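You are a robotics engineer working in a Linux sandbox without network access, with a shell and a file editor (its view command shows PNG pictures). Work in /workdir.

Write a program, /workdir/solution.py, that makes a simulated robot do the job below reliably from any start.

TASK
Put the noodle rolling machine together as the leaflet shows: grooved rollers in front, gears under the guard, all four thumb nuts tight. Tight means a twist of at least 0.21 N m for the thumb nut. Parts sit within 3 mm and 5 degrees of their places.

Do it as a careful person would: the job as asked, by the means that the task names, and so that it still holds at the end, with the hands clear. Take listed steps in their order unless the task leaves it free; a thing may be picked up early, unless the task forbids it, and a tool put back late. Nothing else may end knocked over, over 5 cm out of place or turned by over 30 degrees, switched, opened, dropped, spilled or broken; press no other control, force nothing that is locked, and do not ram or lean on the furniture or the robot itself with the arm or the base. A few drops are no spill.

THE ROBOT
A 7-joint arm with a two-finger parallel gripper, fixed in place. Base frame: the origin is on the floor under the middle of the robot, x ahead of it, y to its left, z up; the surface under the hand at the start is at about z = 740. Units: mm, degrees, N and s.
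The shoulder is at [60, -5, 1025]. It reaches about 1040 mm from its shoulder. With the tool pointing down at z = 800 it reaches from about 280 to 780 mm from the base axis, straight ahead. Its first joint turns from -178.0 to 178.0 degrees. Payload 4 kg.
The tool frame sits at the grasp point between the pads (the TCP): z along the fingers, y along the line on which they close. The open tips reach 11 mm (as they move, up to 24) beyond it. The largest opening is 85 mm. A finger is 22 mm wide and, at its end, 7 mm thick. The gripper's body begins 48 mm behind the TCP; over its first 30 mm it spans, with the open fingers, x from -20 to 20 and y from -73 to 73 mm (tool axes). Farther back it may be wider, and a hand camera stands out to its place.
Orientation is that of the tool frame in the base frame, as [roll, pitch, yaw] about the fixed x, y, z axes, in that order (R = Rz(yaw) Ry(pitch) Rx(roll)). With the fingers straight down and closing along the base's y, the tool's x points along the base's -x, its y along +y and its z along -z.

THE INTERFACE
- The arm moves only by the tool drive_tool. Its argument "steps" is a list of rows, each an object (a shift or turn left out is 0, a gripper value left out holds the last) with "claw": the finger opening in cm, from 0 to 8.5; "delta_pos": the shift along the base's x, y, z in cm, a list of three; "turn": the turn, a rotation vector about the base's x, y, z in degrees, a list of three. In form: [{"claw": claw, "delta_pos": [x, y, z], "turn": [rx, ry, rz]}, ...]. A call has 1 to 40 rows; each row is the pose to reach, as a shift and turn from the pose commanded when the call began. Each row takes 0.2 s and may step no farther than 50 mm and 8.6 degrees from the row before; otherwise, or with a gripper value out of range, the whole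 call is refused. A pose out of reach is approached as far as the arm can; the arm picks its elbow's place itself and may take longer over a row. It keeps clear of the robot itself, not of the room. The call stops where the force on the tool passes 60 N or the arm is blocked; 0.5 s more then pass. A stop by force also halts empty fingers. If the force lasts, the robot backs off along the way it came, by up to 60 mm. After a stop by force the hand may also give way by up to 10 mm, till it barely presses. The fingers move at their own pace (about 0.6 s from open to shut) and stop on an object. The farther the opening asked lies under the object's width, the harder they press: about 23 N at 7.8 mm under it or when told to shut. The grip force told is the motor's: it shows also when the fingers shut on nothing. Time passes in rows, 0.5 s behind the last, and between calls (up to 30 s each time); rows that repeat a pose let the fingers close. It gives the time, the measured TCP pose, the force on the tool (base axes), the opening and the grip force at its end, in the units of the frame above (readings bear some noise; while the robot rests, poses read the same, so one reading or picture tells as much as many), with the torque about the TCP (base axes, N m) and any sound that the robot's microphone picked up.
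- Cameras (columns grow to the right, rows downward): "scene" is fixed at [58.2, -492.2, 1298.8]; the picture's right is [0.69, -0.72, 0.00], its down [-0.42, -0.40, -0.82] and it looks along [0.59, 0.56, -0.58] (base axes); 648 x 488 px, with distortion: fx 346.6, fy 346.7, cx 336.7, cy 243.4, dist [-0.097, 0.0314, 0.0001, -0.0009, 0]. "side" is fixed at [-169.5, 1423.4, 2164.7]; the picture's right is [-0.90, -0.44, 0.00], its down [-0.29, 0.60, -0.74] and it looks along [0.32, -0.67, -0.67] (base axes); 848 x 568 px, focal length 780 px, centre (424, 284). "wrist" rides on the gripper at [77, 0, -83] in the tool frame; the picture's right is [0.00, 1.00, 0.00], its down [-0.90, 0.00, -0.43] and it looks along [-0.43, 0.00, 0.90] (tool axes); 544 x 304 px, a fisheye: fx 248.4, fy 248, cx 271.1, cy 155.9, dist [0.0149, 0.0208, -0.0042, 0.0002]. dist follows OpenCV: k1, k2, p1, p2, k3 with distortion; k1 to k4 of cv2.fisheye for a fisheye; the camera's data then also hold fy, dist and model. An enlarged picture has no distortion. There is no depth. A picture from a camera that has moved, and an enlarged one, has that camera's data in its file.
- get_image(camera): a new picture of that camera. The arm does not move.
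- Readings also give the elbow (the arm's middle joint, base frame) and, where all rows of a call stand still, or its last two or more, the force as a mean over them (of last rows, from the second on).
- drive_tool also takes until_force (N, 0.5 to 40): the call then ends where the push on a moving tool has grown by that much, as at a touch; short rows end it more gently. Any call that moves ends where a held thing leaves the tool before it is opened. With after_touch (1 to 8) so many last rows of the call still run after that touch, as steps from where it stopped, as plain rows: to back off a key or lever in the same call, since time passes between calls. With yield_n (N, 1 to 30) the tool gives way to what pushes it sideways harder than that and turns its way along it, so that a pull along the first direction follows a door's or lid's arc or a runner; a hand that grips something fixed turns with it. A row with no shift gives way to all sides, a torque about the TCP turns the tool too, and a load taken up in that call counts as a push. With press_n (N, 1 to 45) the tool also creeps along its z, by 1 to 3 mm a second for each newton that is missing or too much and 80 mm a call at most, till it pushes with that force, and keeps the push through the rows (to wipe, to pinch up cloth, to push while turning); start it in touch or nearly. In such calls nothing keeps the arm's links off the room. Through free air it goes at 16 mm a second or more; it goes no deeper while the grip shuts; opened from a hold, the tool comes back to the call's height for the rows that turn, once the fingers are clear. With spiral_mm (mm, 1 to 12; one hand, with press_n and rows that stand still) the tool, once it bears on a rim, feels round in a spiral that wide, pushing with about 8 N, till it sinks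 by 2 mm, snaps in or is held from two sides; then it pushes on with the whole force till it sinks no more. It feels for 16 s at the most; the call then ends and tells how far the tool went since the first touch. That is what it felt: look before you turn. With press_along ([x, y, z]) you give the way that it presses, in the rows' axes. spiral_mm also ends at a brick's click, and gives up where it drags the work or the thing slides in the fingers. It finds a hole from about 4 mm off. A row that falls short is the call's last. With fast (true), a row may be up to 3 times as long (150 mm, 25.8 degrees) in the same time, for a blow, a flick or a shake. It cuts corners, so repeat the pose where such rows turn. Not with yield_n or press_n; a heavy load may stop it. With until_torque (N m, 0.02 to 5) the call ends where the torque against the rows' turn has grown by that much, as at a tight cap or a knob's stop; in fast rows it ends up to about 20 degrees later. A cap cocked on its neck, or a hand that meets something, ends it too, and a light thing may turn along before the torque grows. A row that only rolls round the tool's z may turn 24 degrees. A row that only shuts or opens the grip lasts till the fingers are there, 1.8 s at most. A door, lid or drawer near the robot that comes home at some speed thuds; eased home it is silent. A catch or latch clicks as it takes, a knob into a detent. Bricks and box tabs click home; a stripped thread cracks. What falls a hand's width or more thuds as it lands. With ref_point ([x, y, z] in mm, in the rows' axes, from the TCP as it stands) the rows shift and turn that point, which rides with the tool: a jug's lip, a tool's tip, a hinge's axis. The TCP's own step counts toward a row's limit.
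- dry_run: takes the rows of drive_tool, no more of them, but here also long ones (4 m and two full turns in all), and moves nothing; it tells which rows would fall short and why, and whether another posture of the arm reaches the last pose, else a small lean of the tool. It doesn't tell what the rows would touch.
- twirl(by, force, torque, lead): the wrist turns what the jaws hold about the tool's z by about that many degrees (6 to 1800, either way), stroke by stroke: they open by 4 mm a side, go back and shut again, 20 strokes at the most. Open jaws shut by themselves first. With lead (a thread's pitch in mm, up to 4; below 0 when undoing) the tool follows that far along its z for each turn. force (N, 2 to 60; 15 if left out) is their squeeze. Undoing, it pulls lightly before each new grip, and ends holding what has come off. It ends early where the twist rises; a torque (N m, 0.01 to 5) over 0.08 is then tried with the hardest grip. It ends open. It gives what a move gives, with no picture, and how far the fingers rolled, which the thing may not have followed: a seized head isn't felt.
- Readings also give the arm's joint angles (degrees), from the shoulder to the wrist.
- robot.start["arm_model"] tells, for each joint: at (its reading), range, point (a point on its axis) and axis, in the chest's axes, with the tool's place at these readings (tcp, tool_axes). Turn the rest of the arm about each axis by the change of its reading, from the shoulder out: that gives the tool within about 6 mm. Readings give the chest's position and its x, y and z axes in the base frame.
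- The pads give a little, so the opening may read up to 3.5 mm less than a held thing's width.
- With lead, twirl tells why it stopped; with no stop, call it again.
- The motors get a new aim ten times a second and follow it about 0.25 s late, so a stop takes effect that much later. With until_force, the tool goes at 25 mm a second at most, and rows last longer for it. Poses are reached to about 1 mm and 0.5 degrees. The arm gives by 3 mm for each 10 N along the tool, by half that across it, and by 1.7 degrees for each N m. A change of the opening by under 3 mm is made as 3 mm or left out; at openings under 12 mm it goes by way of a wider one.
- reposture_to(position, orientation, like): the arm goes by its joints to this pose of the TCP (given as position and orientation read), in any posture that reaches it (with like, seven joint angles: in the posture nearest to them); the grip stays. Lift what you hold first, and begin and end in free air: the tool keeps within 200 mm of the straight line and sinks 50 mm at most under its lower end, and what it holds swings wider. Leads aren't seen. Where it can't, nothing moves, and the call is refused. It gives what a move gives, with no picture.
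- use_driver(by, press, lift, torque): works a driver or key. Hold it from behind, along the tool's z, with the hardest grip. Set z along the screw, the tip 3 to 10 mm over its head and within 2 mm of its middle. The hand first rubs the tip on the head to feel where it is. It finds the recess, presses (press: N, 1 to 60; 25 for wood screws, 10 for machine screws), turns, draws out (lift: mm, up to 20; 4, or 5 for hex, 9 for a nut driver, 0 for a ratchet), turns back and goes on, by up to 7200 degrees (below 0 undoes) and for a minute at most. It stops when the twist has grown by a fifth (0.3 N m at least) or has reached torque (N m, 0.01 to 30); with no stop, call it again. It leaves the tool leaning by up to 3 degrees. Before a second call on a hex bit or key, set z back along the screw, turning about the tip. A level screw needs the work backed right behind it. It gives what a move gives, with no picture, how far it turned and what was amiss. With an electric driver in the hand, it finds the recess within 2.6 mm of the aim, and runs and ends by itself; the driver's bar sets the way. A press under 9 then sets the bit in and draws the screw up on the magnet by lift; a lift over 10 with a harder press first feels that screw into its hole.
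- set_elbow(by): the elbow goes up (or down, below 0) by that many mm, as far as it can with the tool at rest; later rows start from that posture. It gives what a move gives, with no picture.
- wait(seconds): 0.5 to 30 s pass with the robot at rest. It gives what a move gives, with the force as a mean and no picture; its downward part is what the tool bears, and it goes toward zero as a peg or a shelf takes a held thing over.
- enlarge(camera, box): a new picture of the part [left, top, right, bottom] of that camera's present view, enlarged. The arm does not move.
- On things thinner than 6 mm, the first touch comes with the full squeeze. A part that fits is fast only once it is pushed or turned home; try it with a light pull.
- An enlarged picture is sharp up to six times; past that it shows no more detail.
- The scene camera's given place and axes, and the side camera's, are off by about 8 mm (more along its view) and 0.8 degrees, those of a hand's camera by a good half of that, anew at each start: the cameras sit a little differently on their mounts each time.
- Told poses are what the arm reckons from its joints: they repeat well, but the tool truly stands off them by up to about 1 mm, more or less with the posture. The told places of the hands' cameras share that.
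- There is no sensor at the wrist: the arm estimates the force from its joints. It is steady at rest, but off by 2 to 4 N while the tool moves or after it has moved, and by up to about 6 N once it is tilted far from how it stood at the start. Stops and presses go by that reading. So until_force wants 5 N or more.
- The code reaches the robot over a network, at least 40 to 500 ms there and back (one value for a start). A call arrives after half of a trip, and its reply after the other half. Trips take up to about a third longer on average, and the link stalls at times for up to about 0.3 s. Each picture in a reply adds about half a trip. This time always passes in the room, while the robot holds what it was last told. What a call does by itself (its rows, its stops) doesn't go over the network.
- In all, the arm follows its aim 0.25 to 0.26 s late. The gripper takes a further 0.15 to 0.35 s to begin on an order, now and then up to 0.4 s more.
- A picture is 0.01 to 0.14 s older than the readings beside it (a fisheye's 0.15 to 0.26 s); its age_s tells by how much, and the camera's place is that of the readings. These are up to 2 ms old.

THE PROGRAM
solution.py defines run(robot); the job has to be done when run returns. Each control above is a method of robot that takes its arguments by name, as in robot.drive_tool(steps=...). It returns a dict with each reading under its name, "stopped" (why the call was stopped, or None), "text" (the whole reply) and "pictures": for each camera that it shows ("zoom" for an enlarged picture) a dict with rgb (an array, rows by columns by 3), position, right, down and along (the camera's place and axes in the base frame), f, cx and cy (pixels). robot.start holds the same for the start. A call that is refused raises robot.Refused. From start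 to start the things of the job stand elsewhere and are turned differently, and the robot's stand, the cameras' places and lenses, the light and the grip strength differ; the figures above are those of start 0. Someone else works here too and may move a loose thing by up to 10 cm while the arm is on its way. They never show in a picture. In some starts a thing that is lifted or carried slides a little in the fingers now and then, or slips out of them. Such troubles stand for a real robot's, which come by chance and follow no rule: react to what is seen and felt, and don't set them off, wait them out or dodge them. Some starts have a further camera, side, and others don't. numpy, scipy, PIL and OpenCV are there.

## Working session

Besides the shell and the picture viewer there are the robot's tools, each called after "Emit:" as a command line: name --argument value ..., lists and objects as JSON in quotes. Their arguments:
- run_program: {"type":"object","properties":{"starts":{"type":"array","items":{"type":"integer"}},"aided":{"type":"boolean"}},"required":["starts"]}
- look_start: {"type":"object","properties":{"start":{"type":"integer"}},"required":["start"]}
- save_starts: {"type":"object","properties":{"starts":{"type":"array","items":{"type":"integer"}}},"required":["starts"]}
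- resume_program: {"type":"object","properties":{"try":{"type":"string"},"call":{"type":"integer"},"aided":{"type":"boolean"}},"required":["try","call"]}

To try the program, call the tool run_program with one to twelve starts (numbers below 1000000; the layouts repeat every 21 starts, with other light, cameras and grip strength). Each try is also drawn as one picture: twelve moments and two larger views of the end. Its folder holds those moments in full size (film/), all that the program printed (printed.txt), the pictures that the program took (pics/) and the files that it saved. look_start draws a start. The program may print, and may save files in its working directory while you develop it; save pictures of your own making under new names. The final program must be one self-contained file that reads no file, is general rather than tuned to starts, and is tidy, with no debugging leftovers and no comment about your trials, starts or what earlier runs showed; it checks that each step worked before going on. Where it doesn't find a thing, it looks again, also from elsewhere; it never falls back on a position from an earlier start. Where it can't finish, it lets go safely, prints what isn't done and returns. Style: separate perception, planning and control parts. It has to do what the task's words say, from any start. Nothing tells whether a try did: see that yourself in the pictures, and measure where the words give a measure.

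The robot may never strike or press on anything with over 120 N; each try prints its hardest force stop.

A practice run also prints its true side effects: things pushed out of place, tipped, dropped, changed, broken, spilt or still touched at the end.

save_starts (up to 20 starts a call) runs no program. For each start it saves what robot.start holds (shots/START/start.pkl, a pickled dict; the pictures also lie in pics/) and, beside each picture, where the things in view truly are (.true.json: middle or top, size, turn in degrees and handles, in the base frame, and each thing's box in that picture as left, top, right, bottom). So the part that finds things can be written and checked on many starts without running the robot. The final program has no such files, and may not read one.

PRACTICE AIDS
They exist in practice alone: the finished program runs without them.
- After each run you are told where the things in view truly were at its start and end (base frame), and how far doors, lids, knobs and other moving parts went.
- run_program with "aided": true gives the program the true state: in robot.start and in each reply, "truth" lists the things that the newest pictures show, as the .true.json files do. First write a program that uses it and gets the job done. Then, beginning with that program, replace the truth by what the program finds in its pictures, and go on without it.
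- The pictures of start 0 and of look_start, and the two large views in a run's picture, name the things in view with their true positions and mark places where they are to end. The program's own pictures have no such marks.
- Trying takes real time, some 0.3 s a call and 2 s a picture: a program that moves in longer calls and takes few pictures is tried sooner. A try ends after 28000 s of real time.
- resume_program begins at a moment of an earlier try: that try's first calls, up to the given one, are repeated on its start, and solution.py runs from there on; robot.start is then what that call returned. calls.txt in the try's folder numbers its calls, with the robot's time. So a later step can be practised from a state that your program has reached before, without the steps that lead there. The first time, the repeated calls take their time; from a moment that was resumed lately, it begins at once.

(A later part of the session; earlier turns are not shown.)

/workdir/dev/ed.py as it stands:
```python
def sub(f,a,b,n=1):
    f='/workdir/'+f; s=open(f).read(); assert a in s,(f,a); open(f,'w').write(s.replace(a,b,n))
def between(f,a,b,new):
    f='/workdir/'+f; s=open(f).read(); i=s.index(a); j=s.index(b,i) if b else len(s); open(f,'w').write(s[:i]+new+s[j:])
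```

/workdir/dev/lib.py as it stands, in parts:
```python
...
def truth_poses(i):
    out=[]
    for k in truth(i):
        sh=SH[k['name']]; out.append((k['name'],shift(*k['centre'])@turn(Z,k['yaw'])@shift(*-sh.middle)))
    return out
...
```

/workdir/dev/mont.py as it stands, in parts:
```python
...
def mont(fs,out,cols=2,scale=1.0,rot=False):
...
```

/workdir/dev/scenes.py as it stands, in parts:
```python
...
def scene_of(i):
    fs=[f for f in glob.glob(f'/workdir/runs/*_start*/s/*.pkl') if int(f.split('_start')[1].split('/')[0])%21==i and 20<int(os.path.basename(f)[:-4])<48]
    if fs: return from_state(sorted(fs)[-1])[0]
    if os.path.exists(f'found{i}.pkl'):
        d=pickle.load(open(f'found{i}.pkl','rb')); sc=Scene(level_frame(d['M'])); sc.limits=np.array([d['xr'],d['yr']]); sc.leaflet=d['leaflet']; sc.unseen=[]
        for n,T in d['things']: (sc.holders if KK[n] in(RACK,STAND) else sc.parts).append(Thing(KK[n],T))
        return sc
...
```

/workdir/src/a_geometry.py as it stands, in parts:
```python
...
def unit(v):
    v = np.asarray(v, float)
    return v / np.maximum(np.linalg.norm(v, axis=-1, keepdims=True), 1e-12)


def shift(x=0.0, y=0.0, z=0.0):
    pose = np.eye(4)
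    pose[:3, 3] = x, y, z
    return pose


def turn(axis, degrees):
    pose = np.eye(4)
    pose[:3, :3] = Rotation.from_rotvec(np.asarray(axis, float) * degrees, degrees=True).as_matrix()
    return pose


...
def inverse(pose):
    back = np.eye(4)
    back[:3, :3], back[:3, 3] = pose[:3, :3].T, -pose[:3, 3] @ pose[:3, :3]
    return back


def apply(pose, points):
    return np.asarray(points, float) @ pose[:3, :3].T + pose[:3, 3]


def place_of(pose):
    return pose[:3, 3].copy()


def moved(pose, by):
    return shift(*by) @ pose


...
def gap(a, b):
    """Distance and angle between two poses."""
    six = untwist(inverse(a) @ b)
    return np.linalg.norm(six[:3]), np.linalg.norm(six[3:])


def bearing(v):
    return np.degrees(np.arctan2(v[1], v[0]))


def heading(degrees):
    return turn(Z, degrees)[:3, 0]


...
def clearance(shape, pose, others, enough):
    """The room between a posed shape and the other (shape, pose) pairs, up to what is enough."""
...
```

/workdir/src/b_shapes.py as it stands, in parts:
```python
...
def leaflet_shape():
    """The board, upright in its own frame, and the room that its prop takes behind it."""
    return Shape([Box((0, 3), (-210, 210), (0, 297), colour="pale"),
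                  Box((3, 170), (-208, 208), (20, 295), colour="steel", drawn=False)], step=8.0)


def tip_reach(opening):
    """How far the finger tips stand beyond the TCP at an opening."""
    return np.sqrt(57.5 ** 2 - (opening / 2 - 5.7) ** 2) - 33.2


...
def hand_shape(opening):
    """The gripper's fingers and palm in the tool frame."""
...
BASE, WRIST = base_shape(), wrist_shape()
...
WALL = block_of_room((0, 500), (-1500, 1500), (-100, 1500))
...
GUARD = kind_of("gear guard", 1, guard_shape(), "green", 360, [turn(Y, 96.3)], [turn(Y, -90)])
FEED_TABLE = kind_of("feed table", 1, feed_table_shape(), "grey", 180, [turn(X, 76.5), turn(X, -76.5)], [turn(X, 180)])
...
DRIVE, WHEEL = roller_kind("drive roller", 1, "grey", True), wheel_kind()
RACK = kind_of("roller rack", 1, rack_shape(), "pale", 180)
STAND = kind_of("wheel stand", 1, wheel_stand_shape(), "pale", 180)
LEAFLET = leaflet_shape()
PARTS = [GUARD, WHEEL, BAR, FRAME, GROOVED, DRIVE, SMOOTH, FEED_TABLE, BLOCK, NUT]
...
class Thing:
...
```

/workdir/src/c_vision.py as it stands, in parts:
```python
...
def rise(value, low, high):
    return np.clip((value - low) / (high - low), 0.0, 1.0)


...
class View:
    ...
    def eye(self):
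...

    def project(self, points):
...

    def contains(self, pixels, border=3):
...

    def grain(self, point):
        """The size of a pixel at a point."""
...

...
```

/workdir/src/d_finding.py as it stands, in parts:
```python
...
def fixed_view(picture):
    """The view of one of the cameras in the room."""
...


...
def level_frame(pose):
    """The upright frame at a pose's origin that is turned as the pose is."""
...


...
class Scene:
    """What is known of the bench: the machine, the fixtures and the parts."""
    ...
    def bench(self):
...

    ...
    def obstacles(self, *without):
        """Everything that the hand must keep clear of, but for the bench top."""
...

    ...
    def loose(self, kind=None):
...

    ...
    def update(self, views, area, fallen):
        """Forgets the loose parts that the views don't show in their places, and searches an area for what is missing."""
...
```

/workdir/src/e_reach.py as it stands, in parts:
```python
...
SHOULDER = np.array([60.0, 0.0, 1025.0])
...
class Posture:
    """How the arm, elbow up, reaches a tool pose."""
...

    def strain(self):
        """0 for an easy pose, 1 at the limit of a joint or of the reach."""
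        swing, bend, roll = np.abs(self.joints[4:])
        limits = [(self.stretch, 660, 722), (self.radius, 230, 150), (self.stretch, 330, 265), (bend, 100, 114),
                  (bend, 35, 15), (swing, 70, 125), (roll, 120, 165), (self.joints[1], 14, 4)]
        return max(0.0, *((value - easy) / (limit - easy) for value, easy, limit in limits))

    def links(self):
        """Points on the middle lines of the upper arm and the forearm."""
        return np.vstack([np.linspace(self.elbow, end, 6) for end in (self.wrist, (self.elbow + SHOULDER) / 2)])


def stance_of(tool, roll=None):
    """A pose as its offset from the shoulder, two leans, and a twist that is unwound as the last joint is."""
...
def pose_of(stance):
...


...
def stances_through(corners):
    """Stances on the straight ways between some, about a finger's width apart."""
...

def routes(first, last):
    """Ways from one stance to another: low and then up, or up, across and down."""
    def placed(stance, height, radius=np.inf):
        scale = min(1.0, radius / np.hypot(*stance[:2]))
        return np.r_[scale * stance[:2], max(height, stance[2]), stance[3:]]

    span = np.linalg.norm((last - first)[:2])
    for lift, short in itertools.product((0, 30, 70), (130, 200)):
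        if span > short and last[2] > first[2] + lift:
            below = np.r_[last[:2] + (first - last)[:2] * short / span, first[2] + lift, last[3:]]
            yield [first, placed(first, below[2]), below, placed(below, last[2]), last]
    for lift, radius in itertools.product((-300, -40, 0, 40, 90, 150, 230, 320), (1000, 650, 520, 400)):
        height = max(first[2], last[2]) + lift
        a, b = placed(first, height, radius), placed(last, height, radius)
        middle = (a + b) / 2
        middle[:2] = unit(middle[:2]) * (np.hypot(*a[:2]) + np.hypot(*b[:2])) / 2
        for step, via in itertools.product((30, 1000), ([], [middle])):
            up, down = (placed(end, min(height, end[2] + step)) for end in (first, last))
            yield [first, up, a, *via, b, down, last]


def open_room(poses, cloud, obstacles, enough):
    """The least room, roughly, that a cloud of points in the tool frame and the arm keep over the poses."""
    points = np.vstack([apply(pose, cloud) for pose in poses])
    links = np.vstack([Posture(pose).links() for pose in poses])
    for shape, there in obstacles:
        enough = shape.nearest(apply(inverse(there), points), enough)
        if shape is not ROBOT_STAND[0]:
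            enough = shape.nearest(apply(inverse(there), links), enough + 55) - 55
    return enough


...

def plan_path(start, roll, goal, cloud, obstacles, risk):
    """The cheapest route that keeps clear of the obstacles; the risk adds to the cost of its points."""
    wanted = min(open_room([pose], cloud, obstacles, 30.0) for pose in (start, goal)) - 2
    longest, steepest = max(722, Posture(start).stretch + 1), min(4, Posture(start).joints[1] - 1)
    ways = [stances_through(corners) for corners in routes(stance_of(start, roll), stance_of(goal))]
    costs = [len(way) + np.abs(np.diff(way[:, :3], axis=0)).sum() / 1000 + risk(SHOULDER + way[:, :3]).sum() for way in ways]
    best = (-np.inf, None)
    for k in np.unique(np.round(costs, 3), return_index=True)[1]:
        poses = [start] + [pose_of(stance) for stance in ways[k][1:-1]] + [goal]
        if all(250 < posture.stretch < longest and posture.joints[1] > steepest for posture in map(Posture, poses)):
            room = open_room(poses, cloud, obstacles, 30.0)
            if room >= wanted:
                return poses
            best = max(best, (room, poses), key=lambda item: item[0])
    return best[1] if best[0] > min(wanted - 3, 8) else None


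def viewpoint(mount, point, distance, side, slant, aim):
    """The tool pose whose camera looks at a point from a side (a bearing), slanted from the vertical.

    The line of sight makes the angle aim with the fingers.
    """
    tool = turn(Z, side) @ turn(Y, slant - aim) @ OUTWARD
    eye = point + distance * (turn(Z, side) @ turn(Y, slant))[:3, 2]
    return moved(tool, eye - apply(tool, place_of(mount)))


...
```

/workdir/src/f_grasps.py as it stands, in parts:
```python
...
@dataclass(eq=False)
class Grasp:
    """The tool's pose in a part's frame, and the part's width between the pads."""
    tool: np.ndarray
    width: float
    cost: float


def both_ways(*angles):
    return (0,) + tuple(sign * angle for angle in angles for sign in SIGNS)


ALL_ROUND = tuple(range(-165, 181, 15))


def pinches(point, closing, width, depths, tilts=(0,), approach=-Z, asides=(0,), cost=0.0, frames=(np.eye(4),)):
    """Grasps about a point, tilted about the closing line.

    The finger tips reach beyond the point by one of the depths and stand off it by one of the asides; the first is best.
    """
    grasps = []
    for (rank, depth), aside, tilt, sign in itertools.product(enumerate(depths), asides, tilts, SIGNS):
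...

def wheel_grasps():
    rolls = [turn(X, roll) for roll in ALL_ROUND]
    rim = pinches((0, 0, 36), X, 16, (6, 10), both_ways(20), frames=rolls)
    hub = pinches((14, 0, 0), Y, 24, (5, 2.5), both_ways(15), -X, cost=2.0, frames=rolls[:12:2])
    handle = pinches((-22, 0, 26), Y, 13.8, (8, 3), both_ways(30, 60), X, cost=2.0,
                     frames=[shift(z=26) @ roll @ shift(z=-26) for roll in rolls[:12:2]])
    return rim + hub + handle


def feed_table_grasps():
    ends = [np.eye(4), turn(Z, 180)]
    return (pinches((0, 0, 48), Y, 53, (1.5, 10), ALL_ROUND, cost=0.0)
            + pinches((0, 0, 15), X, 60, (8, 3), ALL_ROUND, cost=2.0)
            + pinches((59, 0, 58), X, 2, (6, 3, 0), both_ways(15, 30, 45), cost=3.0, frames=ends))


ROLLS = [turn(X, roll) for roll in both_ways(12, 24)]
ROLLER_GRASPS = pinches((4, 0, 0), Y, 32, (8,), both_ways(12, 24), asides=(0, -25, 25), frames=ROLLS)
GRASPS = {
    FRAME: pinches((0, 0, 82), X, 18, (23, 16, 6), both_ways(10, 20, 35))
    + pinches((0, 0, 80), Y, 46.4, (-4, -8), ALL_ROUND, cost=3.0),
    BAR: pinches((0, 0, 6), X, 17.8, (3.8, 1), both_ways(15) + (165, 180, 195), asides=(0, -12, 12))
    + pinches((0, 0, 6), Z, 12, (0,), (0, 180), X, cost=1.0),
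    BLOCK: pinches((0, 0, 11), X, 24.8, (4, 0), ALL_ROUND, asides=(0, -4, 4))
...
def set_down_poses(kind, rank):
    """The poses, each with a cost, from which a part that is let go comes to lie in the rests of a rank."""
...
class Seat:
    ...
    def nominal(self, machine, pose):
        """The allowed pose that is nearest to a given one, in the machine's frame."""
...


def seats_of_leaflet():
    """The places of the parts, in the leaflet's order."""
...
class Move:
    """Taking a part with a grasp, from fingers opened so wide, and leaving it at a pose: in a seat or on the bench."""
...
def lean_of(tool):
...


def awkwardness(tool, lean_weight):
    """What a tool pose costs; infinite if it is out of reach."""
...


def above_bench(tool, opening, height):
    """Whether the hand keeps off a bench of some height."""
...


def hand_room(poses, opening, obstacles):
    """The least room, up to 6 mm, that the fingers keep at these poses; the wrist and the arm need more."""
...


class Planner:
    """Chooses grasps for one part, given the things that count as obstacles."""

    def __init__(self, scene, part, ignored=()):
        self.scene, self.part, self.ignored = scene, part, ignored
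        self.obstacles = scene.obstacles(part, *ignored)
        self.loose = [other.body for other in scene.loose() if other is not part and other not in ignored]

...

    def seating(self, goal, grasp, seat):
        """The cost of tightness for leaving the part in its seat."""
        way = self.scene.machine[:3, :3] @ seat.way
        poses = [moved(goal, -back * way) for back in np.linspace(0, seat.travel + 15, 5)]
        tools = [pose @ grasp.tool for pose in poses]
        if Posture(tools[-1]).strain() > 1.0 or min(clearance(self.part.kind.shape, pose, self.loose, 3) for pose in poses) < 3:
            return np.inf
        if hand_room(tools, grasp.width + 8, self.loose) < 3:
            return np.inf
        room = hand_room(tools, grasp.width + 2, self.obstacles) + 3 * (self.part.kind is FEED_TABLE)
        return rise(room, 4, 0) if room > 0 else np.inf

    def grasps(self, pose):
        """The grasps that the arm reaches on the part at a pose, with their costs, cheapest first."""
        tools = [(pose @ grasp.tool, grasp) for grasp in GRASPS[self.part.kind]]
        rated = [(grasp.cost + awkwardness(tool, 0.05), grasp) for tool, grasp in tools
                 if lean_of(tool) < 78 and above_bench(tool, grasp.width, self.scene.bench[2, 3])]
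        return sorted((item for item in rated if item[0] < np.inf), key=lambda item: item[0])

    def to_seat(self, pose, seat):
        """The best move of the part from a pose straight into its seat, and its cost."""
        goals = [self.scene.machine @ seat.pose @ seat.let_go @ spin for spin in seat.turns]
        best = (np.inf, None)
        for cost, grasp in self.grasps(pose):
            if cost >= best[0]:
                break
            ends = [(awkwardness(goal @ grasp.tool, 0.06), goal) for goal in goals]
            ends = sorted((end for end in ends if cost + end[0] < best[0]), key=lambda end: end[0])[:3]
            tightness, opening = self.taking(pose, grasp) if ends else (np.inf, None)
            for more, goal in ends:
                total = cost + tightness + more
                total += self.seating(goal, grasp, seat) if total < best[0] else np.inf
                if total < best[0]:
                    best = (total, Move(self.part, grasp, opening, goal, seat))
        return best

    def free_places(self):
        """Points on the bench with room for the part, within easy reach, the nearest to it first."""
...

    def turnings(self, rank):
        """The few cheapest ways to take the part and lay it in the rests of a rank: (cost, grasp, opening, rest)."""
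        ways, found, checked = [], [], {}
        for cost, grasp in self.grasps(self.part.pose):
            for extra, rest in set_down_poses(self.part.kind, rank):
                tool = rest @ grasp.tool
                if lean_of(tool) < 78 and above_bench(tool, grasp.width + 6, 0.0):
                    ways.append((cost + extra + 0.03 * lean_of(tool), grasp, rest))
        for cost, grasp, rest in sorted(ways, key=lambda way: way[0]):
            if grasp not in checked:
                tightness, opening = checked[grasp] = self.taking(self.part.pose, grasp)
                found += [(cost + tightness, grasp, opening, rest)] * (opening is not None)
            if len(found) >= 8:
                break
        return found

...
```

View /workdir/pics/a.png

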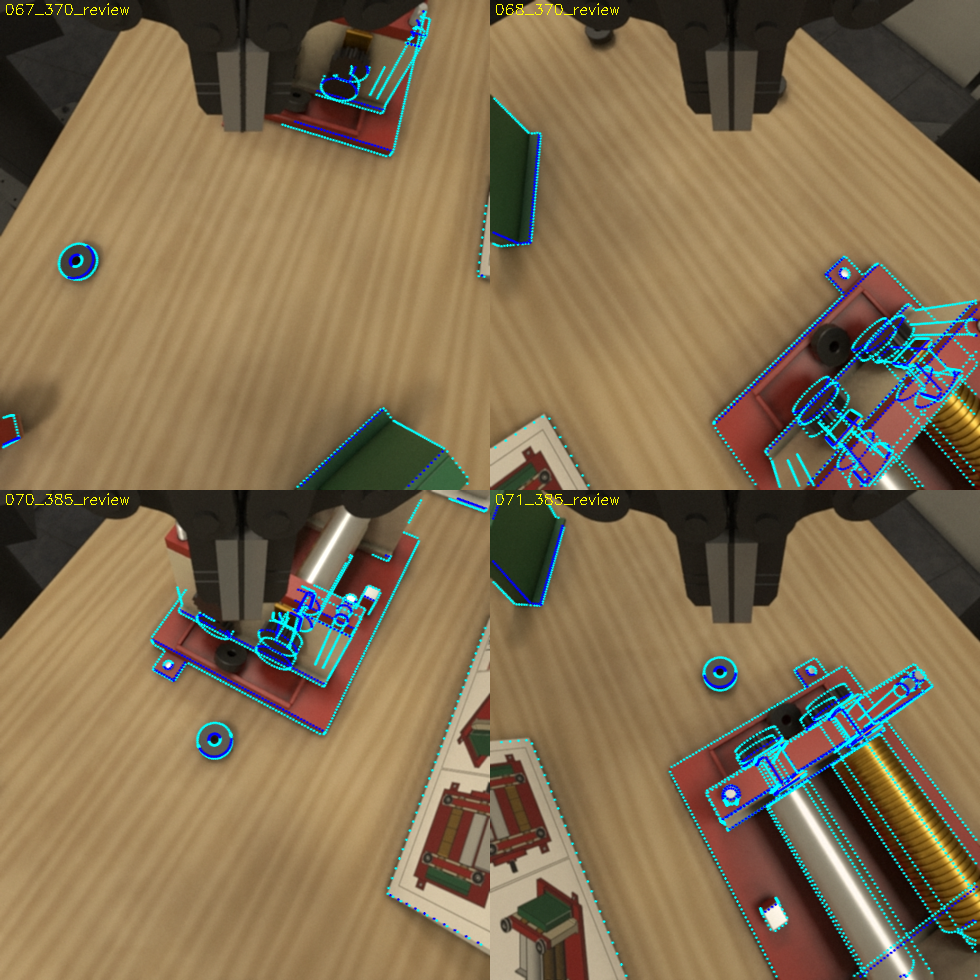

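```bash
cd /workdir/dev && export OMP_NUM_THREADS=1 && cp -r ../src /workdir/src_024 && cat > e1.py <<'E'
from ed import *
f='src/e_reach.py'
between(f,'def routes(','def open_room(','''def routes(first, last):
    """Ways from one stance to another: low and then up, or up, across and down; some pass with the tool upright."""
    def placed(stance, height, radius=np.inf):
        scale = min(1.0, radius / np.hypot(*stance[:2]))
        return np.r_[scale * stance[:2], max(height, stance[2]), stance[3:]]

    back = (first - last)[:2]
    for lift, short, side in itertools.product((0, 30, 70), (130, 200, 280), (0, -45, 45)):
        if np.linalg.norm(back) > short and last[2] > first[2] + lift:
            below = np.r_[last[:2] + short * heading(bearing(back) + side)[:2], first[2] + lift, last[3:]]
            yield [first, placed(first, below[2]), below, placed(below, last[2]), last]
    for lift, radius in itertools.product((-300, -40, 0, 40, 90, 150, 230, 320), (1000, 650, 520, 400)):
        height = max(first[2], last[2]) + lift
        a, b = placed(first, height, radius), placed(last, height, radius)
        middle = (a + b) / 2
        middle[:2] = unit(middle[:2]) * (np.hypot(*a[:2]) + np.hypot(*b[:2])) / 2
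        upright = placed(middle, height, 560) * [1, 1, 1, 0, 0, 1]
        for step, via in itertools.product((30, 1000), ([], [middle], [upright])):
            up, down = (placed(end, min(height, end[2] + step)) for end in (first, last))
            yield [first, up, a, *via, b, down, last]


''')
between(f,'def plan_path(','def viewpoint(','''def plan_path(start, roll, goal, cloud, obstacles, risk):
    """The cheapest route that keeps clear of the obstacles, and if it can, of the wrist's dead point.

    The risk adds to the cost of a route's points.
    """
    ends = [Posture(start), Posture(goal)]
    wanted = min(open_room([pose], cloud, obstacles, 30.0) for pose in (start, goal)) - 2
    longest, steepest = max(722, *(end.stretch + 1 for end in ends)), min(4, ends[0].joints[1] - 1)
    hardest = max(1.15, *(end.wrist_strain() + 0.05 for end in ends))
    ways = [stances_through(corners) for corners in routes(stance_of(start, roll), stance_of(goal))]
    costs = [len(way) + np.abs(np.diff(way[:, :3], axis=0)).sum() / 1000 + risk(SHOULDER + way[:, :3]).sum() for way in ways]
    best = (min(wanted - 3, 8), None)
    for k in np.unique(np.round(costs, 3), return_index=True)[1]:
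        poses = [start] + [pose_of(stance) for stance in ways[k][1:-1]] + [goal]
        postures = [Posture(pose) for pose in poses]
        smooth = max(posture.wrist_strain() for posture in postures) < hardest
        if (all(250 < posture.stretch < longest and posture.joints[1] > steepest for posture in postures)
                and (smooth or best[0] < wanted) and open_room(poses[::5], cloud, obstacles, 30.0) >= best[0]):
            room = min(open_room(poses, cloud, obstacles, 30.0), wanted)
            if room == wanted and smooth:
                return poses
            best = max(best, (room, poses), key=lambda item: item[0])
    return best[1]


''')
between(f,'    def strain(self):','    def links(','''    def wrist_strain(self):
        """0 for an easy pose, 1 where the wrist is nearly straight or swung far round."""
        return max(0.0, (35 - self.joints[5]) / 20, (abs(self.joints[4]) - 70) / 55)

    def strain(self):
        """0 for an easy pose, 1 at the limit of a joint or of the reach."""
        limits = [(self.stretch, 660, 722), (self.radius, 230, 150), (self.stretch, 330, 265),
                  (self.joints[5], 100, 114), (abs(self.joints[6]), 120, 165), (self.joints[1], 14, 4)]
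        return max(self.wrist_strain(), *((value - easy) / (limit - easy) for value, easy, limit in limits))

''')
f='src/f_grasps.py'
between(f,'class Grasp:','def both_ways','''class Grasp:
    """The tool's pose in a part's frame, and the part's width between the pads.

    With a skew, the hand comes turned so far about the vertical, and the shutting fingers swing the part after it.
    """
    tool: np.ndarray
    width: float
    cost: float
    skew: float = 0.0

    def on(self, pose):
        """The tool's pose for taking a part that lies at a pose."""
        tool = pose @ self.tool
        if self.skew:
            pivot = shift(*apply(tool, (tip_reach(self.width) - 8) * Z))
            tool = pivot @ turn(Z, self.skew) @ inverse(pivot) @ tool
        return tool


''')
between(f,'def wheel_grasps','ROLLS = ','''def wheel_grasps():
    rolls = [turn(X, roll) for roll in ALL_ROUND]
    rim = pinches((0, 0, 36), X, 16, (6, 10), both_ways(20), frames=rolls)
    hub = pinches((9, 0, 0), Y, 24, (0,), both_ways(20, 40, 60), -X, (0, -11, 11), 2.0, rolls[:12])
    handle = pinches((-22, 0, 26), Y, 13.8, (8, 3), both_ways(30, 60), X, cost=2.0,
                     frames=[shift(z=26) @ roll @ shift(z=-26) for roll in rolls[:12:2]])
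    return rim + hub + handle


def feed_table_grasps():
    ends = [np.eye(4), turn(Z, 180)]
    return (pinches((0, 0, 48), Y, 53, (1.5, 10), ALL_ROUND)
            + pinches((50, 0, 50), Y, 53, (12,), ALL_ROUND, cost=2.5, frames=ends)
            + pinches((0, 0, 15), X, 60, (8, 3), ALL_ROUND, cost=2.0)
            + pinches((59, 0, 58), X, 2, (6, 3, 0), both_ways(15, 30, 45), cost=5.0, frames=ends))


''')
between(f,'    def __init__(self, scene, part, ignored=()):','    def seating(','''    def __init__(self, scene, part, ignored=(), skews=(0,)):
        self.scene, self.part, self.ignored, self.skews = scene, part, ignored, skews
        self.obstacles = scene.obstacles(part, *ignored)
        self.loose = [other.body for other in scene.loose() if other is not part and other not in ignored]

    def taking(self, pose, grasp):
        """The cost of tightness and the finger opening for taking the part where it lies at a pose."""
        tool, shape, best = grasp.on(pose), self.part.kind.shape, (np.inf, None)
        poses = [tool @ shift(z=-back) for back in (0, 15, 35, 60)]
        swung = tool @ inverse(grasp.tool)
        if Posture(poses[-1]).strain() < 1.05 and not (grasp.skew and clearance(shape, swung, self.obstacles, 0.0) < -12):
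            for margin in (14, 9, 6, 3.5):
                opening = min(grasp.width + margin + 0.7 * abs(grasp.skew), 85)
                if hand_room(poses[:2], opening, [(shape, pose)]) > 0.8:
                    room = hand_room(poses, opening, self.obstacles)
                    cost = (14 - margin) / 10 + 3 * rise(room, 5, 1) if room > 1.0 else np.inf
                    best = min(best, (cost, opening), key=lambda item: item[0])
                    if room > 5:
                        break
        return best

''')
between(f,'    def grasps(self, pose):','    def to_seat(','''    def grasps(self, pose):
        """The grasps that the arm reaches on the part at a pose, with their costs, cheapest first."""
        grasps = [dataclasses.replace(grasp, skew=skew, cost=grasp.cost + abs(skew) / 8)
                  for grasp in GRASPS[self.part.kind] for skew in self.skews
                  if lean_of(pose @ grasp.tool) < 78 and (skew == 0 or abs((pose @ grasp.tool)[2, 1]) < 0.2)]
        rated = [(grasp.cost + awkwardness(grasp.on(pose), 0.05), grasp) for grasp in grasps
                 if above_bench(pose @ grasp.tool, grasp.width, self.scene.bench[2, 3])]
        return sorted((item for item in rated if item[0] < np.inf), key=lambda item: item[0])

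''')
between(f,'    def turnings(self, rank):',None,'''    def turnings(self, pose, rank):
        """The few cheapest ways to take the part and lay it in the rests of a rank: (cost, grasp, opening, rest)."""
        ways, found, checked = [], [], {}
        for cost, grasp in self.grasps(pose):
            for extra, rest in set_down_poses(self.part.kind, rank):
                tool = rest @ grasp.tool
                if lean_of(tool) < 78 and above_bench(tool, grasp.width + 6, 0.0):
                    ways.append((cost + extra + 0.03 * lean_of(tool), grasp, rest))
        for cost, grasp, rest in sorted(ways, key=lambda way: way[0]):
            if grasp not in checked:
                tightness, opening = checked[grasp] = self.taking(pose, grasp)
                found += [(cost + tightness, grasp, opening, rest)] * (opening is not None)
            if len(found) >= 8:
                break
        return found

    def set_downs(self, rank):
        """Moves of the part to free places, into the rests of a rank; a few for each place."""
        turnings = self.turnings(self.part.pose, rank)
        for place in self.free_places() if turnings else []:
            moves = [(cost, Move(self.part, grasp, opening, moved(turn(Z, yaw) @ rest, place)))
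                     for cost, grasp, opening, rest in turnings for yaw in range(0, 360, 30)]
            moves = [(cost + awkwardness(move.goal @ move.grasp.tool, 0.0), move) for cost, move in moves]
            goals = []
            for cost, move in sorted(moves, key=lambda item: item[0])[:40]:
                if (cost < np.inf and len(goals) < 6 and all(gap(move.goal, goal)[1] > 25 for goal in goals)
                        and clearance(self.part.kind.shape, move.goal, self.obstacles, 20) >= 20
                        and hand_room([move.goal @ move.grasp.tool], move.grasp.width + 10, self.obstacles) > 5):
                    goals.append(move.goal)
                    yield move

    def to_bench(self, seat):
        """A move of the part to a free place, where it lies as well as can be.

        Best is a pose from which it goes into its seat, next one from which it can be turned further.
        """
        later = Planner(self.scene, self.part, self.ignored)
        for rank in range(self.part.kind.rank(self.part.pose) + 1):
            best = (np.inf, None)
            for move in self.set_downs(rank):
                cost = later.to_seat(move.goal, seat)[0]
                if cost < GOOD_ENOUGH:
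                    return move
                if rank:
                    cost = min([cost] + [10 + way[0] for better in range(rank) for way in later.turnings(move.goal, better)])
                best = min(best, (min(cost, 100), move), key=lambda item: item[0])
            if best[1]:
                return best[1]
        return None


def plan_move(scene, seat, seats):
    """The next move toward filling a seat: of a part into it, or of a part or what hinders it to a free place."""
    parts = scene.loose(seat.kind)
    cost, move = min((Planner(scene, part).to_seat(part.pose, seat) for part in parts), key=lambda item: item[0])
    if cost < GOOD_ENOUGH:
        return move
    for part in parts:
        others = [other for other in scene.loose() if other is not part]
        others.sort(key=lambda other: min(np.linalg.norm(other.middle - point)
                                          for point in (part.middle, place_of(scene.machine @ seat.pose))))
        for hindrances in [[other] for other in others[:4]] + [others[:2], others[:3]]:
            if Planner(scene, part, hindrances).to_seat(part.pose, seat)[0] < min(cost - 1, GOOD_ENOUGH):
                for other in hindrances:
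                    its_seat = next(later for later in seats if later.kind is other.kind and later.part is None)
                    clearing = Planner(scene, other).to_bench(its_seat)
                    if clearing:
                        return clearing
    planners = (Planner(scene, part, skews=skews) for skews in ((0,), both_ways(15, 30, 42)) for part in parts)
    return next(filter(None, (planner.to_bench(seat) for planner in planners)), move)
''')
sub(f,'ALL_ROUND = tuple(range(-165, 181, 15))','ALL_ROUND = tuple(range(-165, 181, 15))\nGOOD_ENOUGH = 6.0  # the cost up to which a part goes straight into its seat')
E
python e1.py; cat > t_plan.py <<'E'
from scenes import *
KN={k.name:k for k in PARTS}
def synth(i,sign):
    bases=pickle.load(open('bases.pkl','rb')); ref=scene_of(0); M=level_frame(bases[i]) if isinstance(bases[i],np.ndarray) else level_frame(bases[i][0])
    M[2,3]=754; sc=Scene(M); sc.limits=ref.limits; sc.unseen=[]; sc.leaflet=M@inverse(ref.machine)@ref.leaflet
    for n,T in truth_poses(i):
        if KN[n] in(WHEEL,GUARD,FEED_TABLE):
            if sign: c=apply(T,KN[n].shape.middle); T=shift(*c)@turn(Z,180)@shift(*-c)@T
            sc.parts.append(Thing(KN[n],T))
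    return sc
def play(sc,tag,late):
    seats=seats_of_leaflet(); out=f'{tag}: '
    if late:
        sc.parts=[p for p in sc.parts if p.kind in(WHEEL,GUARD,FEED_TABLE)]
        for s in seats[:-3]: s.part=Thing(s.kind,sc.machine@s.pose,True); sc.parts.append(s.part)
    for seat in seats:
        for k in range(5):
            if seat.part: break
            if not sc.loose(seat.kind): out+=f' [{seat.name} missing]'; break
            t0=time.time(); m=plan_move(sc,seat,seats); dt=time.time()-t0
            if m is None: out+=f' [{seat.name} NONE {dt:.0f}s]'; break
            a,b=m.grasp.on(m.part.pose),m.goal@m.grasp.tool
            la,lb=lean_of(a),lean_of(b)
            if m.seat is None or la>20 or lb>20 or dt>2 or m.opening-m.grasp.width<9: out+=f' [{seat.name}: {m.part.kind.name+"->bench" if m.seat is None else ""} w{m.grasp.width:.0f}+{m.opening-m.grasp.width:.0f} c{m.grasp.cost:.1f} sk{m.grasp.skew:.0f} lean {la:.0f}/{lb:.0f} {dt:.0f}s]'
            m.part.pose=m.goal
            if m.seat: m.part.pose=sc.machine@seat.nominal(sc.machine,m.goal); m.part.fitted=True; seat.part=m.part
    print(out,flush=True)
if __name__=='__main__':
  late='late' in sys.argv
  for i in [int(a) for a in sys.argv[1:] if a!='late']:
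    sc=scene_of(i)
    if sc: play(sc,i,late)
    else:
        for sign in(0,1): play(synth(i,sign),f'{i}/{sign}',True)
E
(timeout 550 python t_plan.py late 0 1 2 3 4 5 6 7 8 13 15 > o1.txt 2>&1 & timeout 550 python t_plan.py late 9 10 11 12 14 17 19 16 18 > o2.txt 2>&1; wait); cat o1.txt o2.txt
```

```text
0:  [feed table: feed table->bench w2+14 c5.5 sk0 lean 30/30 0s] [hand wheel NONE 2s]
1:  [gear guard: gear guard->bench w19+14 c0.0 sk0 lean 35/35 0s] [hand wheel:  w16+14 c0.0 sk0 lean 33/5 0s]
2:  [feed table: feed table->bench w53+14 c0.0 sk0 lean 60/60 0s] [hand wheel: hand wheel->bench w24+14 c2.4 sk0 lean 32/71 2s]
3:  [feed table: feed table->bench w53+14 c0.0 sk0 lean 45/45 1s]
4:  [feed table: feed table->bench w2+14 c5.5 sk0 lean 30/30 0s] [gear guard:  w19+14 c0.0 sk0 lean 20/21 0s]
5:  [feed table: feed table->bench w53+14 c0.0 sk0 lean 60/60 1s] [hand wheel:  w16+14 c0.0 sk0 lean 28/0 0s]
6:  [feed table: feed table->bench w2+14 c5.5 sk0 lean 30/30 0s] [gear guard: gear guard->bench w19+35 c3.8 sk30 lean 35/35 0s] [hand wheel:  w16+14 c0.0 sk0 lean 29/0 0s]
7:  [feed table: feed table->bench w53+14 c2.5 sk0 lean 15/15 3s] [hand wheel:  w16+14 c0.0 sk0 lean 39/5 0s]
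8:  [feed table: feed table->bench w2+14 c5.5 sk0 lean 30/30 1s] [gear guard: gear guard->bench w19+14 c0.0 sk0 lean 20/20 0s]
13/0:  [feed table: feed table->bench w53+14 c0.0 sk0 lean 45/45 1s] [hand wheel: hand wheel->bench w24+14 c2.4 sk0 lean 30/30 2s] [hand wheel:  w14+14 c2.2 sk0 lean 33/33 0s]
13/1:  [feed table: feed table->bench w53+14 c0.0 sk0 lean 45/45 1s] [hand wheel: hand wheel->bench w14+14 c2.2 sk0 lean 33/33 0s]
15/0:  [feed table: feed table->bench w53+14 c0.0 sk0 lean 60/60 1s] [gear guard:  w19+14 c0.0 sk0 lean 20/21 0s] [hand wheel: hand wheel->bench w24+14 c2.4 sk0 lean 33/33 3s]
15/1:  [feed table: feed table->bench w53+14 c0.0 sk0 lean 60/60 1s] [gear guard: gear guard->bench w19+14 c0.0 sk0 lean 20/20 0s] [hand wheel: hand wheel->bench w14+14 c2.2 sk0 lean 33/33 2s]
9:  [hand wheel:  w16+14 c0.0 sk0 lean 58/0 0s]
10:  [feed table: feed table->bench w53+24 c1.9 sk-15 lean 45/45 1s]
11:  [feed table: feed table->bench w2+14 c5.5 sk0 lean 30/30 0s]
12:  [feed table: feed table->bench w53+32 c3.8 sk30 lean 45/45 0s] [hand wheel:  w16+14 c0.0 sk0 lean 28/0 0s]
14:  [feed table: feed table->bench w53+14 c0.0 sk0 lean 45/45 0s] [hand wheel NONE 9s]
17:  [feed table: feed table->bench w53+14 c2.5 sk0 lean 15/15 3s] [gear guard: gear guard->bench w19+43 c5.2 sk-42 lean 35/35 0s]
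19:  [feed table: feed table->bench w53+14 c0.0 sk0 lean 60/60 1s] [hand wheel NONE 1s]
16/0:  [feed table: feed table->bench w2+14 c5.5 sk0 lean 30/30 0s] [gear guard: gear guard->bench w19+14 c0.0 sk0 lean 10/10 0s] [hand wheel: hand wheel->bench w24+14 c2.4 sk0 lean 30/30 3s] [hand wheel:  w16+14 c0.2 sk0 lean 25/5 0s]
16/1:  [feed table: feed table->bench w2+14 c5.5 sk0 lean 30/30 0s] [hand wheel:  w14+14 c2.2 sk0 lean 33/33 0s]
18/0:  [feed table: feed table->bench w53+14 c0.0 sk0 lean 45/45 1s] [hand wheel: hand wheel->bench w24+4 c2.4 sk0 lean 71/71 4s]
18/1:  [feed table: feed table->bench w53+14 c0.0 sk0 lean 45/45 1s] [hand wheel: hand wheel->bench w14+4 c2.2 sk0 lean 69/69 3s]
```

```bash
cd /workdir/dev && export OMP_NUM_THREADS=1 && cat > t3.py <<'E'
from scenes import *
NM={id(k.shape):k.name for k in PARTS+[RACK,STAND]}; NM.update({id(BASE):'base',id(LEAFLET):'leaflet',id(WALL):'wall'})
for i in map(int,sys.argv[1:]):
    sc=scene_of(i); seats=seats_of_leaflet(); sc.parts=sc.loose(WHEEL)
    for s in seats[:-1]: s.part=Thing(s.kind,sc.machine@s.pose,True); sc.parts.append(s.part)
    w=sc.parts[0]; P=Planner(sc,w,skews=both_ways(15,30,42)); G=P.grasps(w.pose); print(i,len(G)); n=0
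    for c,g in G:
        t=g.on(w.pose); poses=[t@shift(z=-b) for b in(0,15,35,60)]; op=g.width+6+0.7*abs(g.skew)
        own=hand_room(poses[:2],op,[w.body])
        if own>0.8 and n<10:
            n+=1; print('  c%.1f w%.0f sk%.0f lean%.0f st%.2f/%.2f'%(c,g.width,g.skew,lean_of(t),Posture(t).strain(),Posture(poses[-1]).strain()),[(NM.get(id(o[0])),round(open_room(poses,WRIST.wire,[o],14)-8),round(min(clearance(hand_shape(round(op)),p,[o],6) for p in poses))) for o in P.obstacles if hand_room(poses,op,[o])<4],P.taking(w.pose,g))
E
python t3.py 0 14 19
```

```text
0 139
  c1.9 w16 sk0 lean33 st0.38/0.00 [('leaflet', -5, -17)] (inf, None)
  c2.1 w16 sk0 lean38 st0.33/0.40 [('leaflet', -5, -18)] (inf, None)
  c2.2 w16 sk0 lean33 st0.41/0.00 [('leaflet', -8, -17)] (inf, None)
  c2.3 w16 sk0 lean38 st0.32/0.40 [('leaflet', -6, -17)] (inf, None)
  c3.1 w16 sk0 lean38 st0.77/0.72 [('leaflet', -8, -18)] (inf, None)
  c3.2 w16 sk0 lean43 st0.73/0.82 [('leaflet', -9, -17)] (inf, None)
  c3.2 w16 sk0 lean43 st0.73/0.82 [('leaflet', -4, -17)] (inf, None)
  c3.2 w16 sk0 lean33 st0.90/0.87 [('leaflet', -9, -17)] (inf, None)
  c3.4 w16 sk0 lean38 st0.78/0.72 [('leaflet', -10, -17)] (inf, None)
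  c3.4 w16 sk0 lean43 st0.72/0.82 [('leaflet', -8, -18)] (inf, None)
14 511
  c2.8 w24 sk0 lean8 st0.10/0.12 [('base', -6, 6), ('thumb nut', -5, 3), ('feed table', 6, -4)] (inf, None)
  c2.8 w24 sk0 lean8 st0.14/0.14 [('base', 0, 6), ('clamp bar', -5, 6), ('thumb nut', -7, 3), ('feed table', 6, -4)] (inf, None)
  c3.0 w24 sk0 lean6 st0.43/0.50 [('base', -6, 6), ('thumb nut', -4, 5), ('feed table', 6, 2)] (inf, None)
  c3.0 w24 sk0 lean6 st0.43/0.50 [('base', -7, 6), ('clamp bar', -5, 6), ('thumb nut', -8, 5), ('feed table', 6, 2)] (inf, None)
  c3.0 w24 sk0 lean13 st0.00/0.00 [('base', -2, 6), ('thumb nut', -5, 0), ('feed table', 6, -8)] (inf, None)
  c3.0 w24 sk0 lean13 st0.00/0.00 [('clamp bar', 4, 4), ('thumb nut', -4, 0), ('feed table', 6, -8)] (inf, None)
  c3.3 w24 sk0 lean18 st0.00/0.00 [('base', 1, 6), ('side frame', 6, 3), ('clamp bar', 6, 2), ('thumb nut', -6, -4), ('feed table', 6, -8)] (inf, None)
  c3.3 w24 sk0 lean18 st0.00/0.00 [('base', 4, 6), ('side frame', 6, 3), ('clamp bar', 6, 2), ('thumb nut', 4, -4), ('feed table', 6, -8)] (inf, None)
  c3.3 w24 sk0 lean26 st0.00/0.00 [('base', -9, -12), ('side frame', -7, 0), ('bearing block', -6, 6), ('clamp bar', -11, -9), ('thumb nut', -9, -20)] (inf, None)
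  c3.3 w24 sk0 lean26 st0.00/0.00 [('base', -7, -12), ('side frame', -4, 0), ('bearing block', -3, 6), ('clamp bar', -12, -9), ('thumb nut', -12, -20)] (inf, None)
19 31
  c6.6 w24 sk0 lean56 st0.85/1.09 [('leaflet', -29, -51)] (inf, None)
  c6.6 w24 sk0 lean68 st0.67/1.01 [('leaflet', -26, -41), ('bearing block', 2, 6), ('bearing block', 2, 6), ('clamp bar', 3, 6), ('thumb nut', 2, 6)] (inf, None)
  c6.6 w24 sk0 lean68 st0.67/1.01 [('leaflet', -46, -41), ('side frame', 4, 6), ('bearing block', 2, 6), ('bearing block', 2, 6), ('clamp bar', 3, 6), ('thumb nut', 2, 6)] (inf, None)
  c6.9 w24 sk0 lean60 st0.87/0.69 [('leaflet', -69, -83)] (inf, None)
  c8.3 w16 sk30 lean67 st0.77/0.66 [('leaflet', -2, -29)] (inf, None)
  c8.3 w16 sk30 lean62 st0.86/0.39 [('leaflet', 4, -26), ('wheel stand', -4, 6)] (inf, None)
  c8.3 w16 sk30 lean62 st0.86/0.39 [('leaflet', 0, -26)] (inf, None)
  c8.4 w16 sk30 lean72 st0.74/0.89 [('leaflet', 3, -28), ('wheel stand', -2, 6)] (inf, None)
  c8.6 w16 sk30 lean67 st0.80/0.66 [('leaflet', -4, -31)] (inf, None)
  c8.7 w16 sk30 lean62 st0.89/0.39 [('leaflet', -1, -28)] (inf, None)
```

```bash
cd /workdir/dev && export OMP_NUM_THREADS=1 && cat > t4.py <<'E'
from scenes import *
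ims=[]
for i in range(20):
    sc=scene_of(i)
    if not sc: continue
    d=pickle.load(open(f'/workdir/shots/{i}/start.pkl','rb'))
    for n,p in d['pictures'].items():
        if n=='wrist': continue
        v=fixed_view(p); e=apply(inverse(sc.bench),v.eye); loc=apply(inverse(sc.leaflet),v.eye)
        ang=np.degrees(np.arctan2(-loc[0],abs(loc[1])))
        c=apply(sc.bench,(290,0,80)); u=v.project(c); r=int(330/v.grain(c))
        if ang<33 and v.contains(u):
            im=cv2.getRectSubPix(v.rgb,(2*r,int(1.4*r)),tuple(map(float,u))); im=cv2.resize(im,(560,392),interpolation=cv2.INTER_CUBIC); cv2.putText(im,f'{i} {n} {ang:.0f}',(4,16),0,0.6,(255,255,0),2); ims.append((ang,im))
print([round(a) for a,_ in ims]); mont([im for a,im in sorted(ims,key=lambda x:x[0])[:6]],'/workdir/pics/a.png',3)
E
python t4.py
```

```text
[16, 30, 15, 28, 33]
```

View /workdir/pics/a.png

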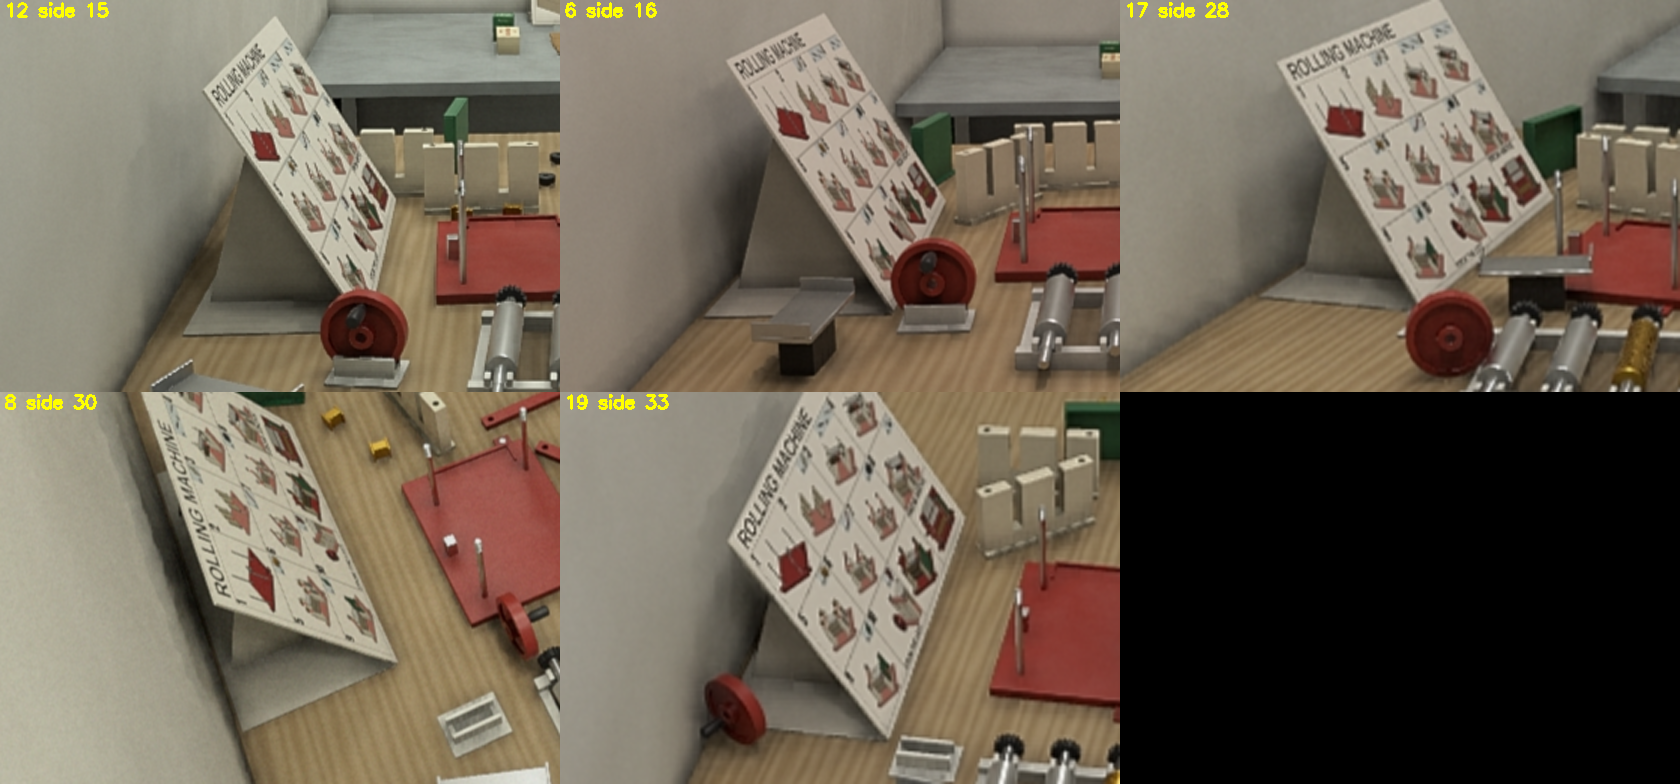

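```bash
cd /workdir/dev && export OMP_NUM_THREADS=1 && cat > t4.py <<'E'
from scenes import *
for i,pts in ((12,[(186,335),(213,301),(247,155)]),(6,[(707-560,317),(740-560,288),(772-560,140)]),(8,[(243,731-392),(231,662-392)])):
    sc=scene_of(i); d=pickle.load(open(f'/workdir/shots/{i}/start.pkl','rb')); v=fixed_view(d['pictures']['side'])
    c=apply(sc.bench,(290,0,80)); u=v.project(c); r=int(330/v.grain(c)); L=level_frame(sc.leaflet)
    for k,p in enumerate(pts):
        q=u+(np.array(p)-[280,196])*2*r/560; ray=v.pose[:3,:3]@np.r_[(q-v.centre)/v.focal,1]
        if k<2: P=v.eye+ray*(742-v.eye[2])/ray[2]; print(i,apply(inverse(L),P)); last=apply(inverse(L),P)
        else: e=apply(inverse(L),v.eye); rr=ray@L[:3,:3]; print('  top',e+rr*(last[1]-e[1])/rr[1])
E
python t4.py
```

```text
12 [192.96 246.47   0.17]
12 [183.88 163.13   0.17]
  top [134.23 163.13 166.17]
6 [196.55 196.62   0.72]
6 [189.7  107.85   0.72]
  top [144.12 107.85 167.37]
8 [190.98 209.89   0.79]
8 [178.69 117.2    0.79]
```

```bash
cd /workdir/dev && export OMP_NUM_THREADS=1 && python - <<'E'
from ed import *
sub('src/b_shapes.py','(-208, 208), (20, 295)','(-134, 134), (20, 295)')
E
python t3.py 0 19; python t_plan.py late 0 19
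```

```text
0 139
  c1.9 w16 sk0 lean33 st0.38/0.00 [('leaflet', -5, -7)] (inf, None)
  c2.1 w16 sk0 lean38 st0.33/0.40 [('leaflet', -5, -8)] (inf, None)
  c2.2 w16 sk0 lean33 st0.41/0.00 [('leaflet', -8, -8)] (inf, None)
  c2.3 w16 sk0 lean38 st0.32/0.40 [('leaflet', -6, -7)] (inf, None)
  c3.1 w16 sk0 lean38 st0.77/0.72 [('leaflet', -8, -8)] (inf, None)
  c3.2 w16 sk0 lean43 st0.73/0.82 [('leaflet', -9, -8)] (inf, None)
  c3.2 w16 sk0 lean43 st0.73/0.82 [('leaflet', -4, -8)] (inf, None)
  c3.2 w16 sk0 lean33 st0.90/0.87 [('leaflet', -9, -7)] (inf, None)
  c3.4 w16 sk0 lean38 st0.78/0.72 [('leaflet', -6, -7)] (inf, None)
  c3.4 w16 sk0 lean43 st0.72/0.82 [('leaflet', -8, -8)] (inf, None)
19 31
  c6.6 w24 sk0 lean56 st0.85/1.09 [('leaflet', -15, -15)] (inf, None)
  c6.6 w24 sk0 lean68 st0.67/1.01 [('leaflet', -9, -21), ('bearing block', 2, 6), ('bearing block', 2, 6), ('clamp bar', 3, 6), ('thumb nut', 2, 6)] (inf, None)
  c6.6 w24 sk0 lean68 st0.67/1.01 [('leaflet', -44, -21), ('side frame', 4, 6), ('bearing block', 2, 6), ('bearing block', 2, 6), ('clamp bar', 3, 6), ('thumb nut', 2, 6)] (inf, None)
  c6.9 w24 sk0 lean60 st0.87/0.69 [('leaflet', -50, -41)] (inf, None)
  c8.3 w16 sk30 lean67 st0.77/0.66 [('leaflet', -2, -11)] (inf, None)
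  c8.3 w16 sk30 lean62 st0.86/0.39 [('leaflet', 4, -12), ('wheel stand', -4, 6)] (inf, None)
  c8.3 w16 sk30 lean62 st0.86/0.39 [('leaflet', 0, -12)] (inf, None)
  c8.4 w16 sk30 lean72 st0.74/0.89 [('leaflet', 3, -12), ('wheel stand', -2, 6)] (inf, None)
  c8.6 w16 sk30 lean67 st0.80/0.66 [('leaflet', -4, -9)] (inf, None)
  c8.7 w16 sk30 lean62 st0.89/0.39 [('leaflet', -1, -9)] (inf, None)
0:  [feed table: feed table->bench w2+14 c5.5 sk0 lean 30/30 0s] [hand wheel NONE 2s]
19:  [feed table: feed table->bench w53+14 c0.0 sk0 lean 60/60 1s] [hand wheel NONE 1s]
```

```bash
cd /workdir/dev && export OMP_NUM_THREADS=1 && sed -i 's/^    for c,g in G:/    G.sort(key=lambda x:-min(hand_room([x[1].on(w.pose)@shift(z=-b) for b in(0,15,35,60)],x[1].width+6+0.7*abs(x[1].skew),P.obstacles),4))\n    for c,g in G:/; s/P.taking(w.pose,g))/P.taking(w.pose,g),round(clearance(w.kind.shape,t@inverse(g.tool),P.obstacles,0.0)))/; s/n<10/n<7/' t3.py && python t3.py 0 19
```

```text
0 139
  c5.8 w16 sk-30 lean38 st0.29/0.03 [] (inf, None) -16
  c5.9 w16 sk-30 lean38 st0.36/0.28 [] (inf, None) -16
  c6.0 w16 sk-30 lean33 st0.53/0.16 [] (inf, None) -18
  c6.0 w16 sk-30 lean33 st0.54/0.49 [] (inf, None) -18
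  c6.1 w16 sk-30 lean43 st0.29/0.33 [] (inf, None) -15
  c6.1 w16 sk-30 lean43 st0.29/0.33 [] (inf, None) -15
  c6.1 w16 sk-30 lean38 st0.33/0.02 [] (inf, None) -16
19 31
  c8.3 w16 sk30 lean62 st0.86/0.39 [('leaflet', 0, -12)] (inf, None) -7
  c8.7 w16 sk30 lean62 st0.89/0.39 [('leaflet', -1, -9)] (inf, None) -6
  c8.4 w16 sk30 lean72 st0.74/0.89 [('leaflet', 3, -12), ('wheel stand', -2, 6)] (inf, None) -8
  c8.3 w16 sk30 lean67 st0.77/0.66 [('leaflet', -2, -11)] (inf, None) -6
  c8.8 w16 sk30 lean72 st0.77/0.89 [('leaflet', 1, -13), ('wheel stand', -2, 6)] (inf, None) -7
  c8.6 w16 sk30 lean67 st0.80/0.66 [('leaflet', -4, -9)] (inf, None) -6
  c8.3 w16 sk30 lean62 st0.86/0.39 [('leaflet', 4, -12), ('wheel stand', -4, 6)] (inf, None) -7
```

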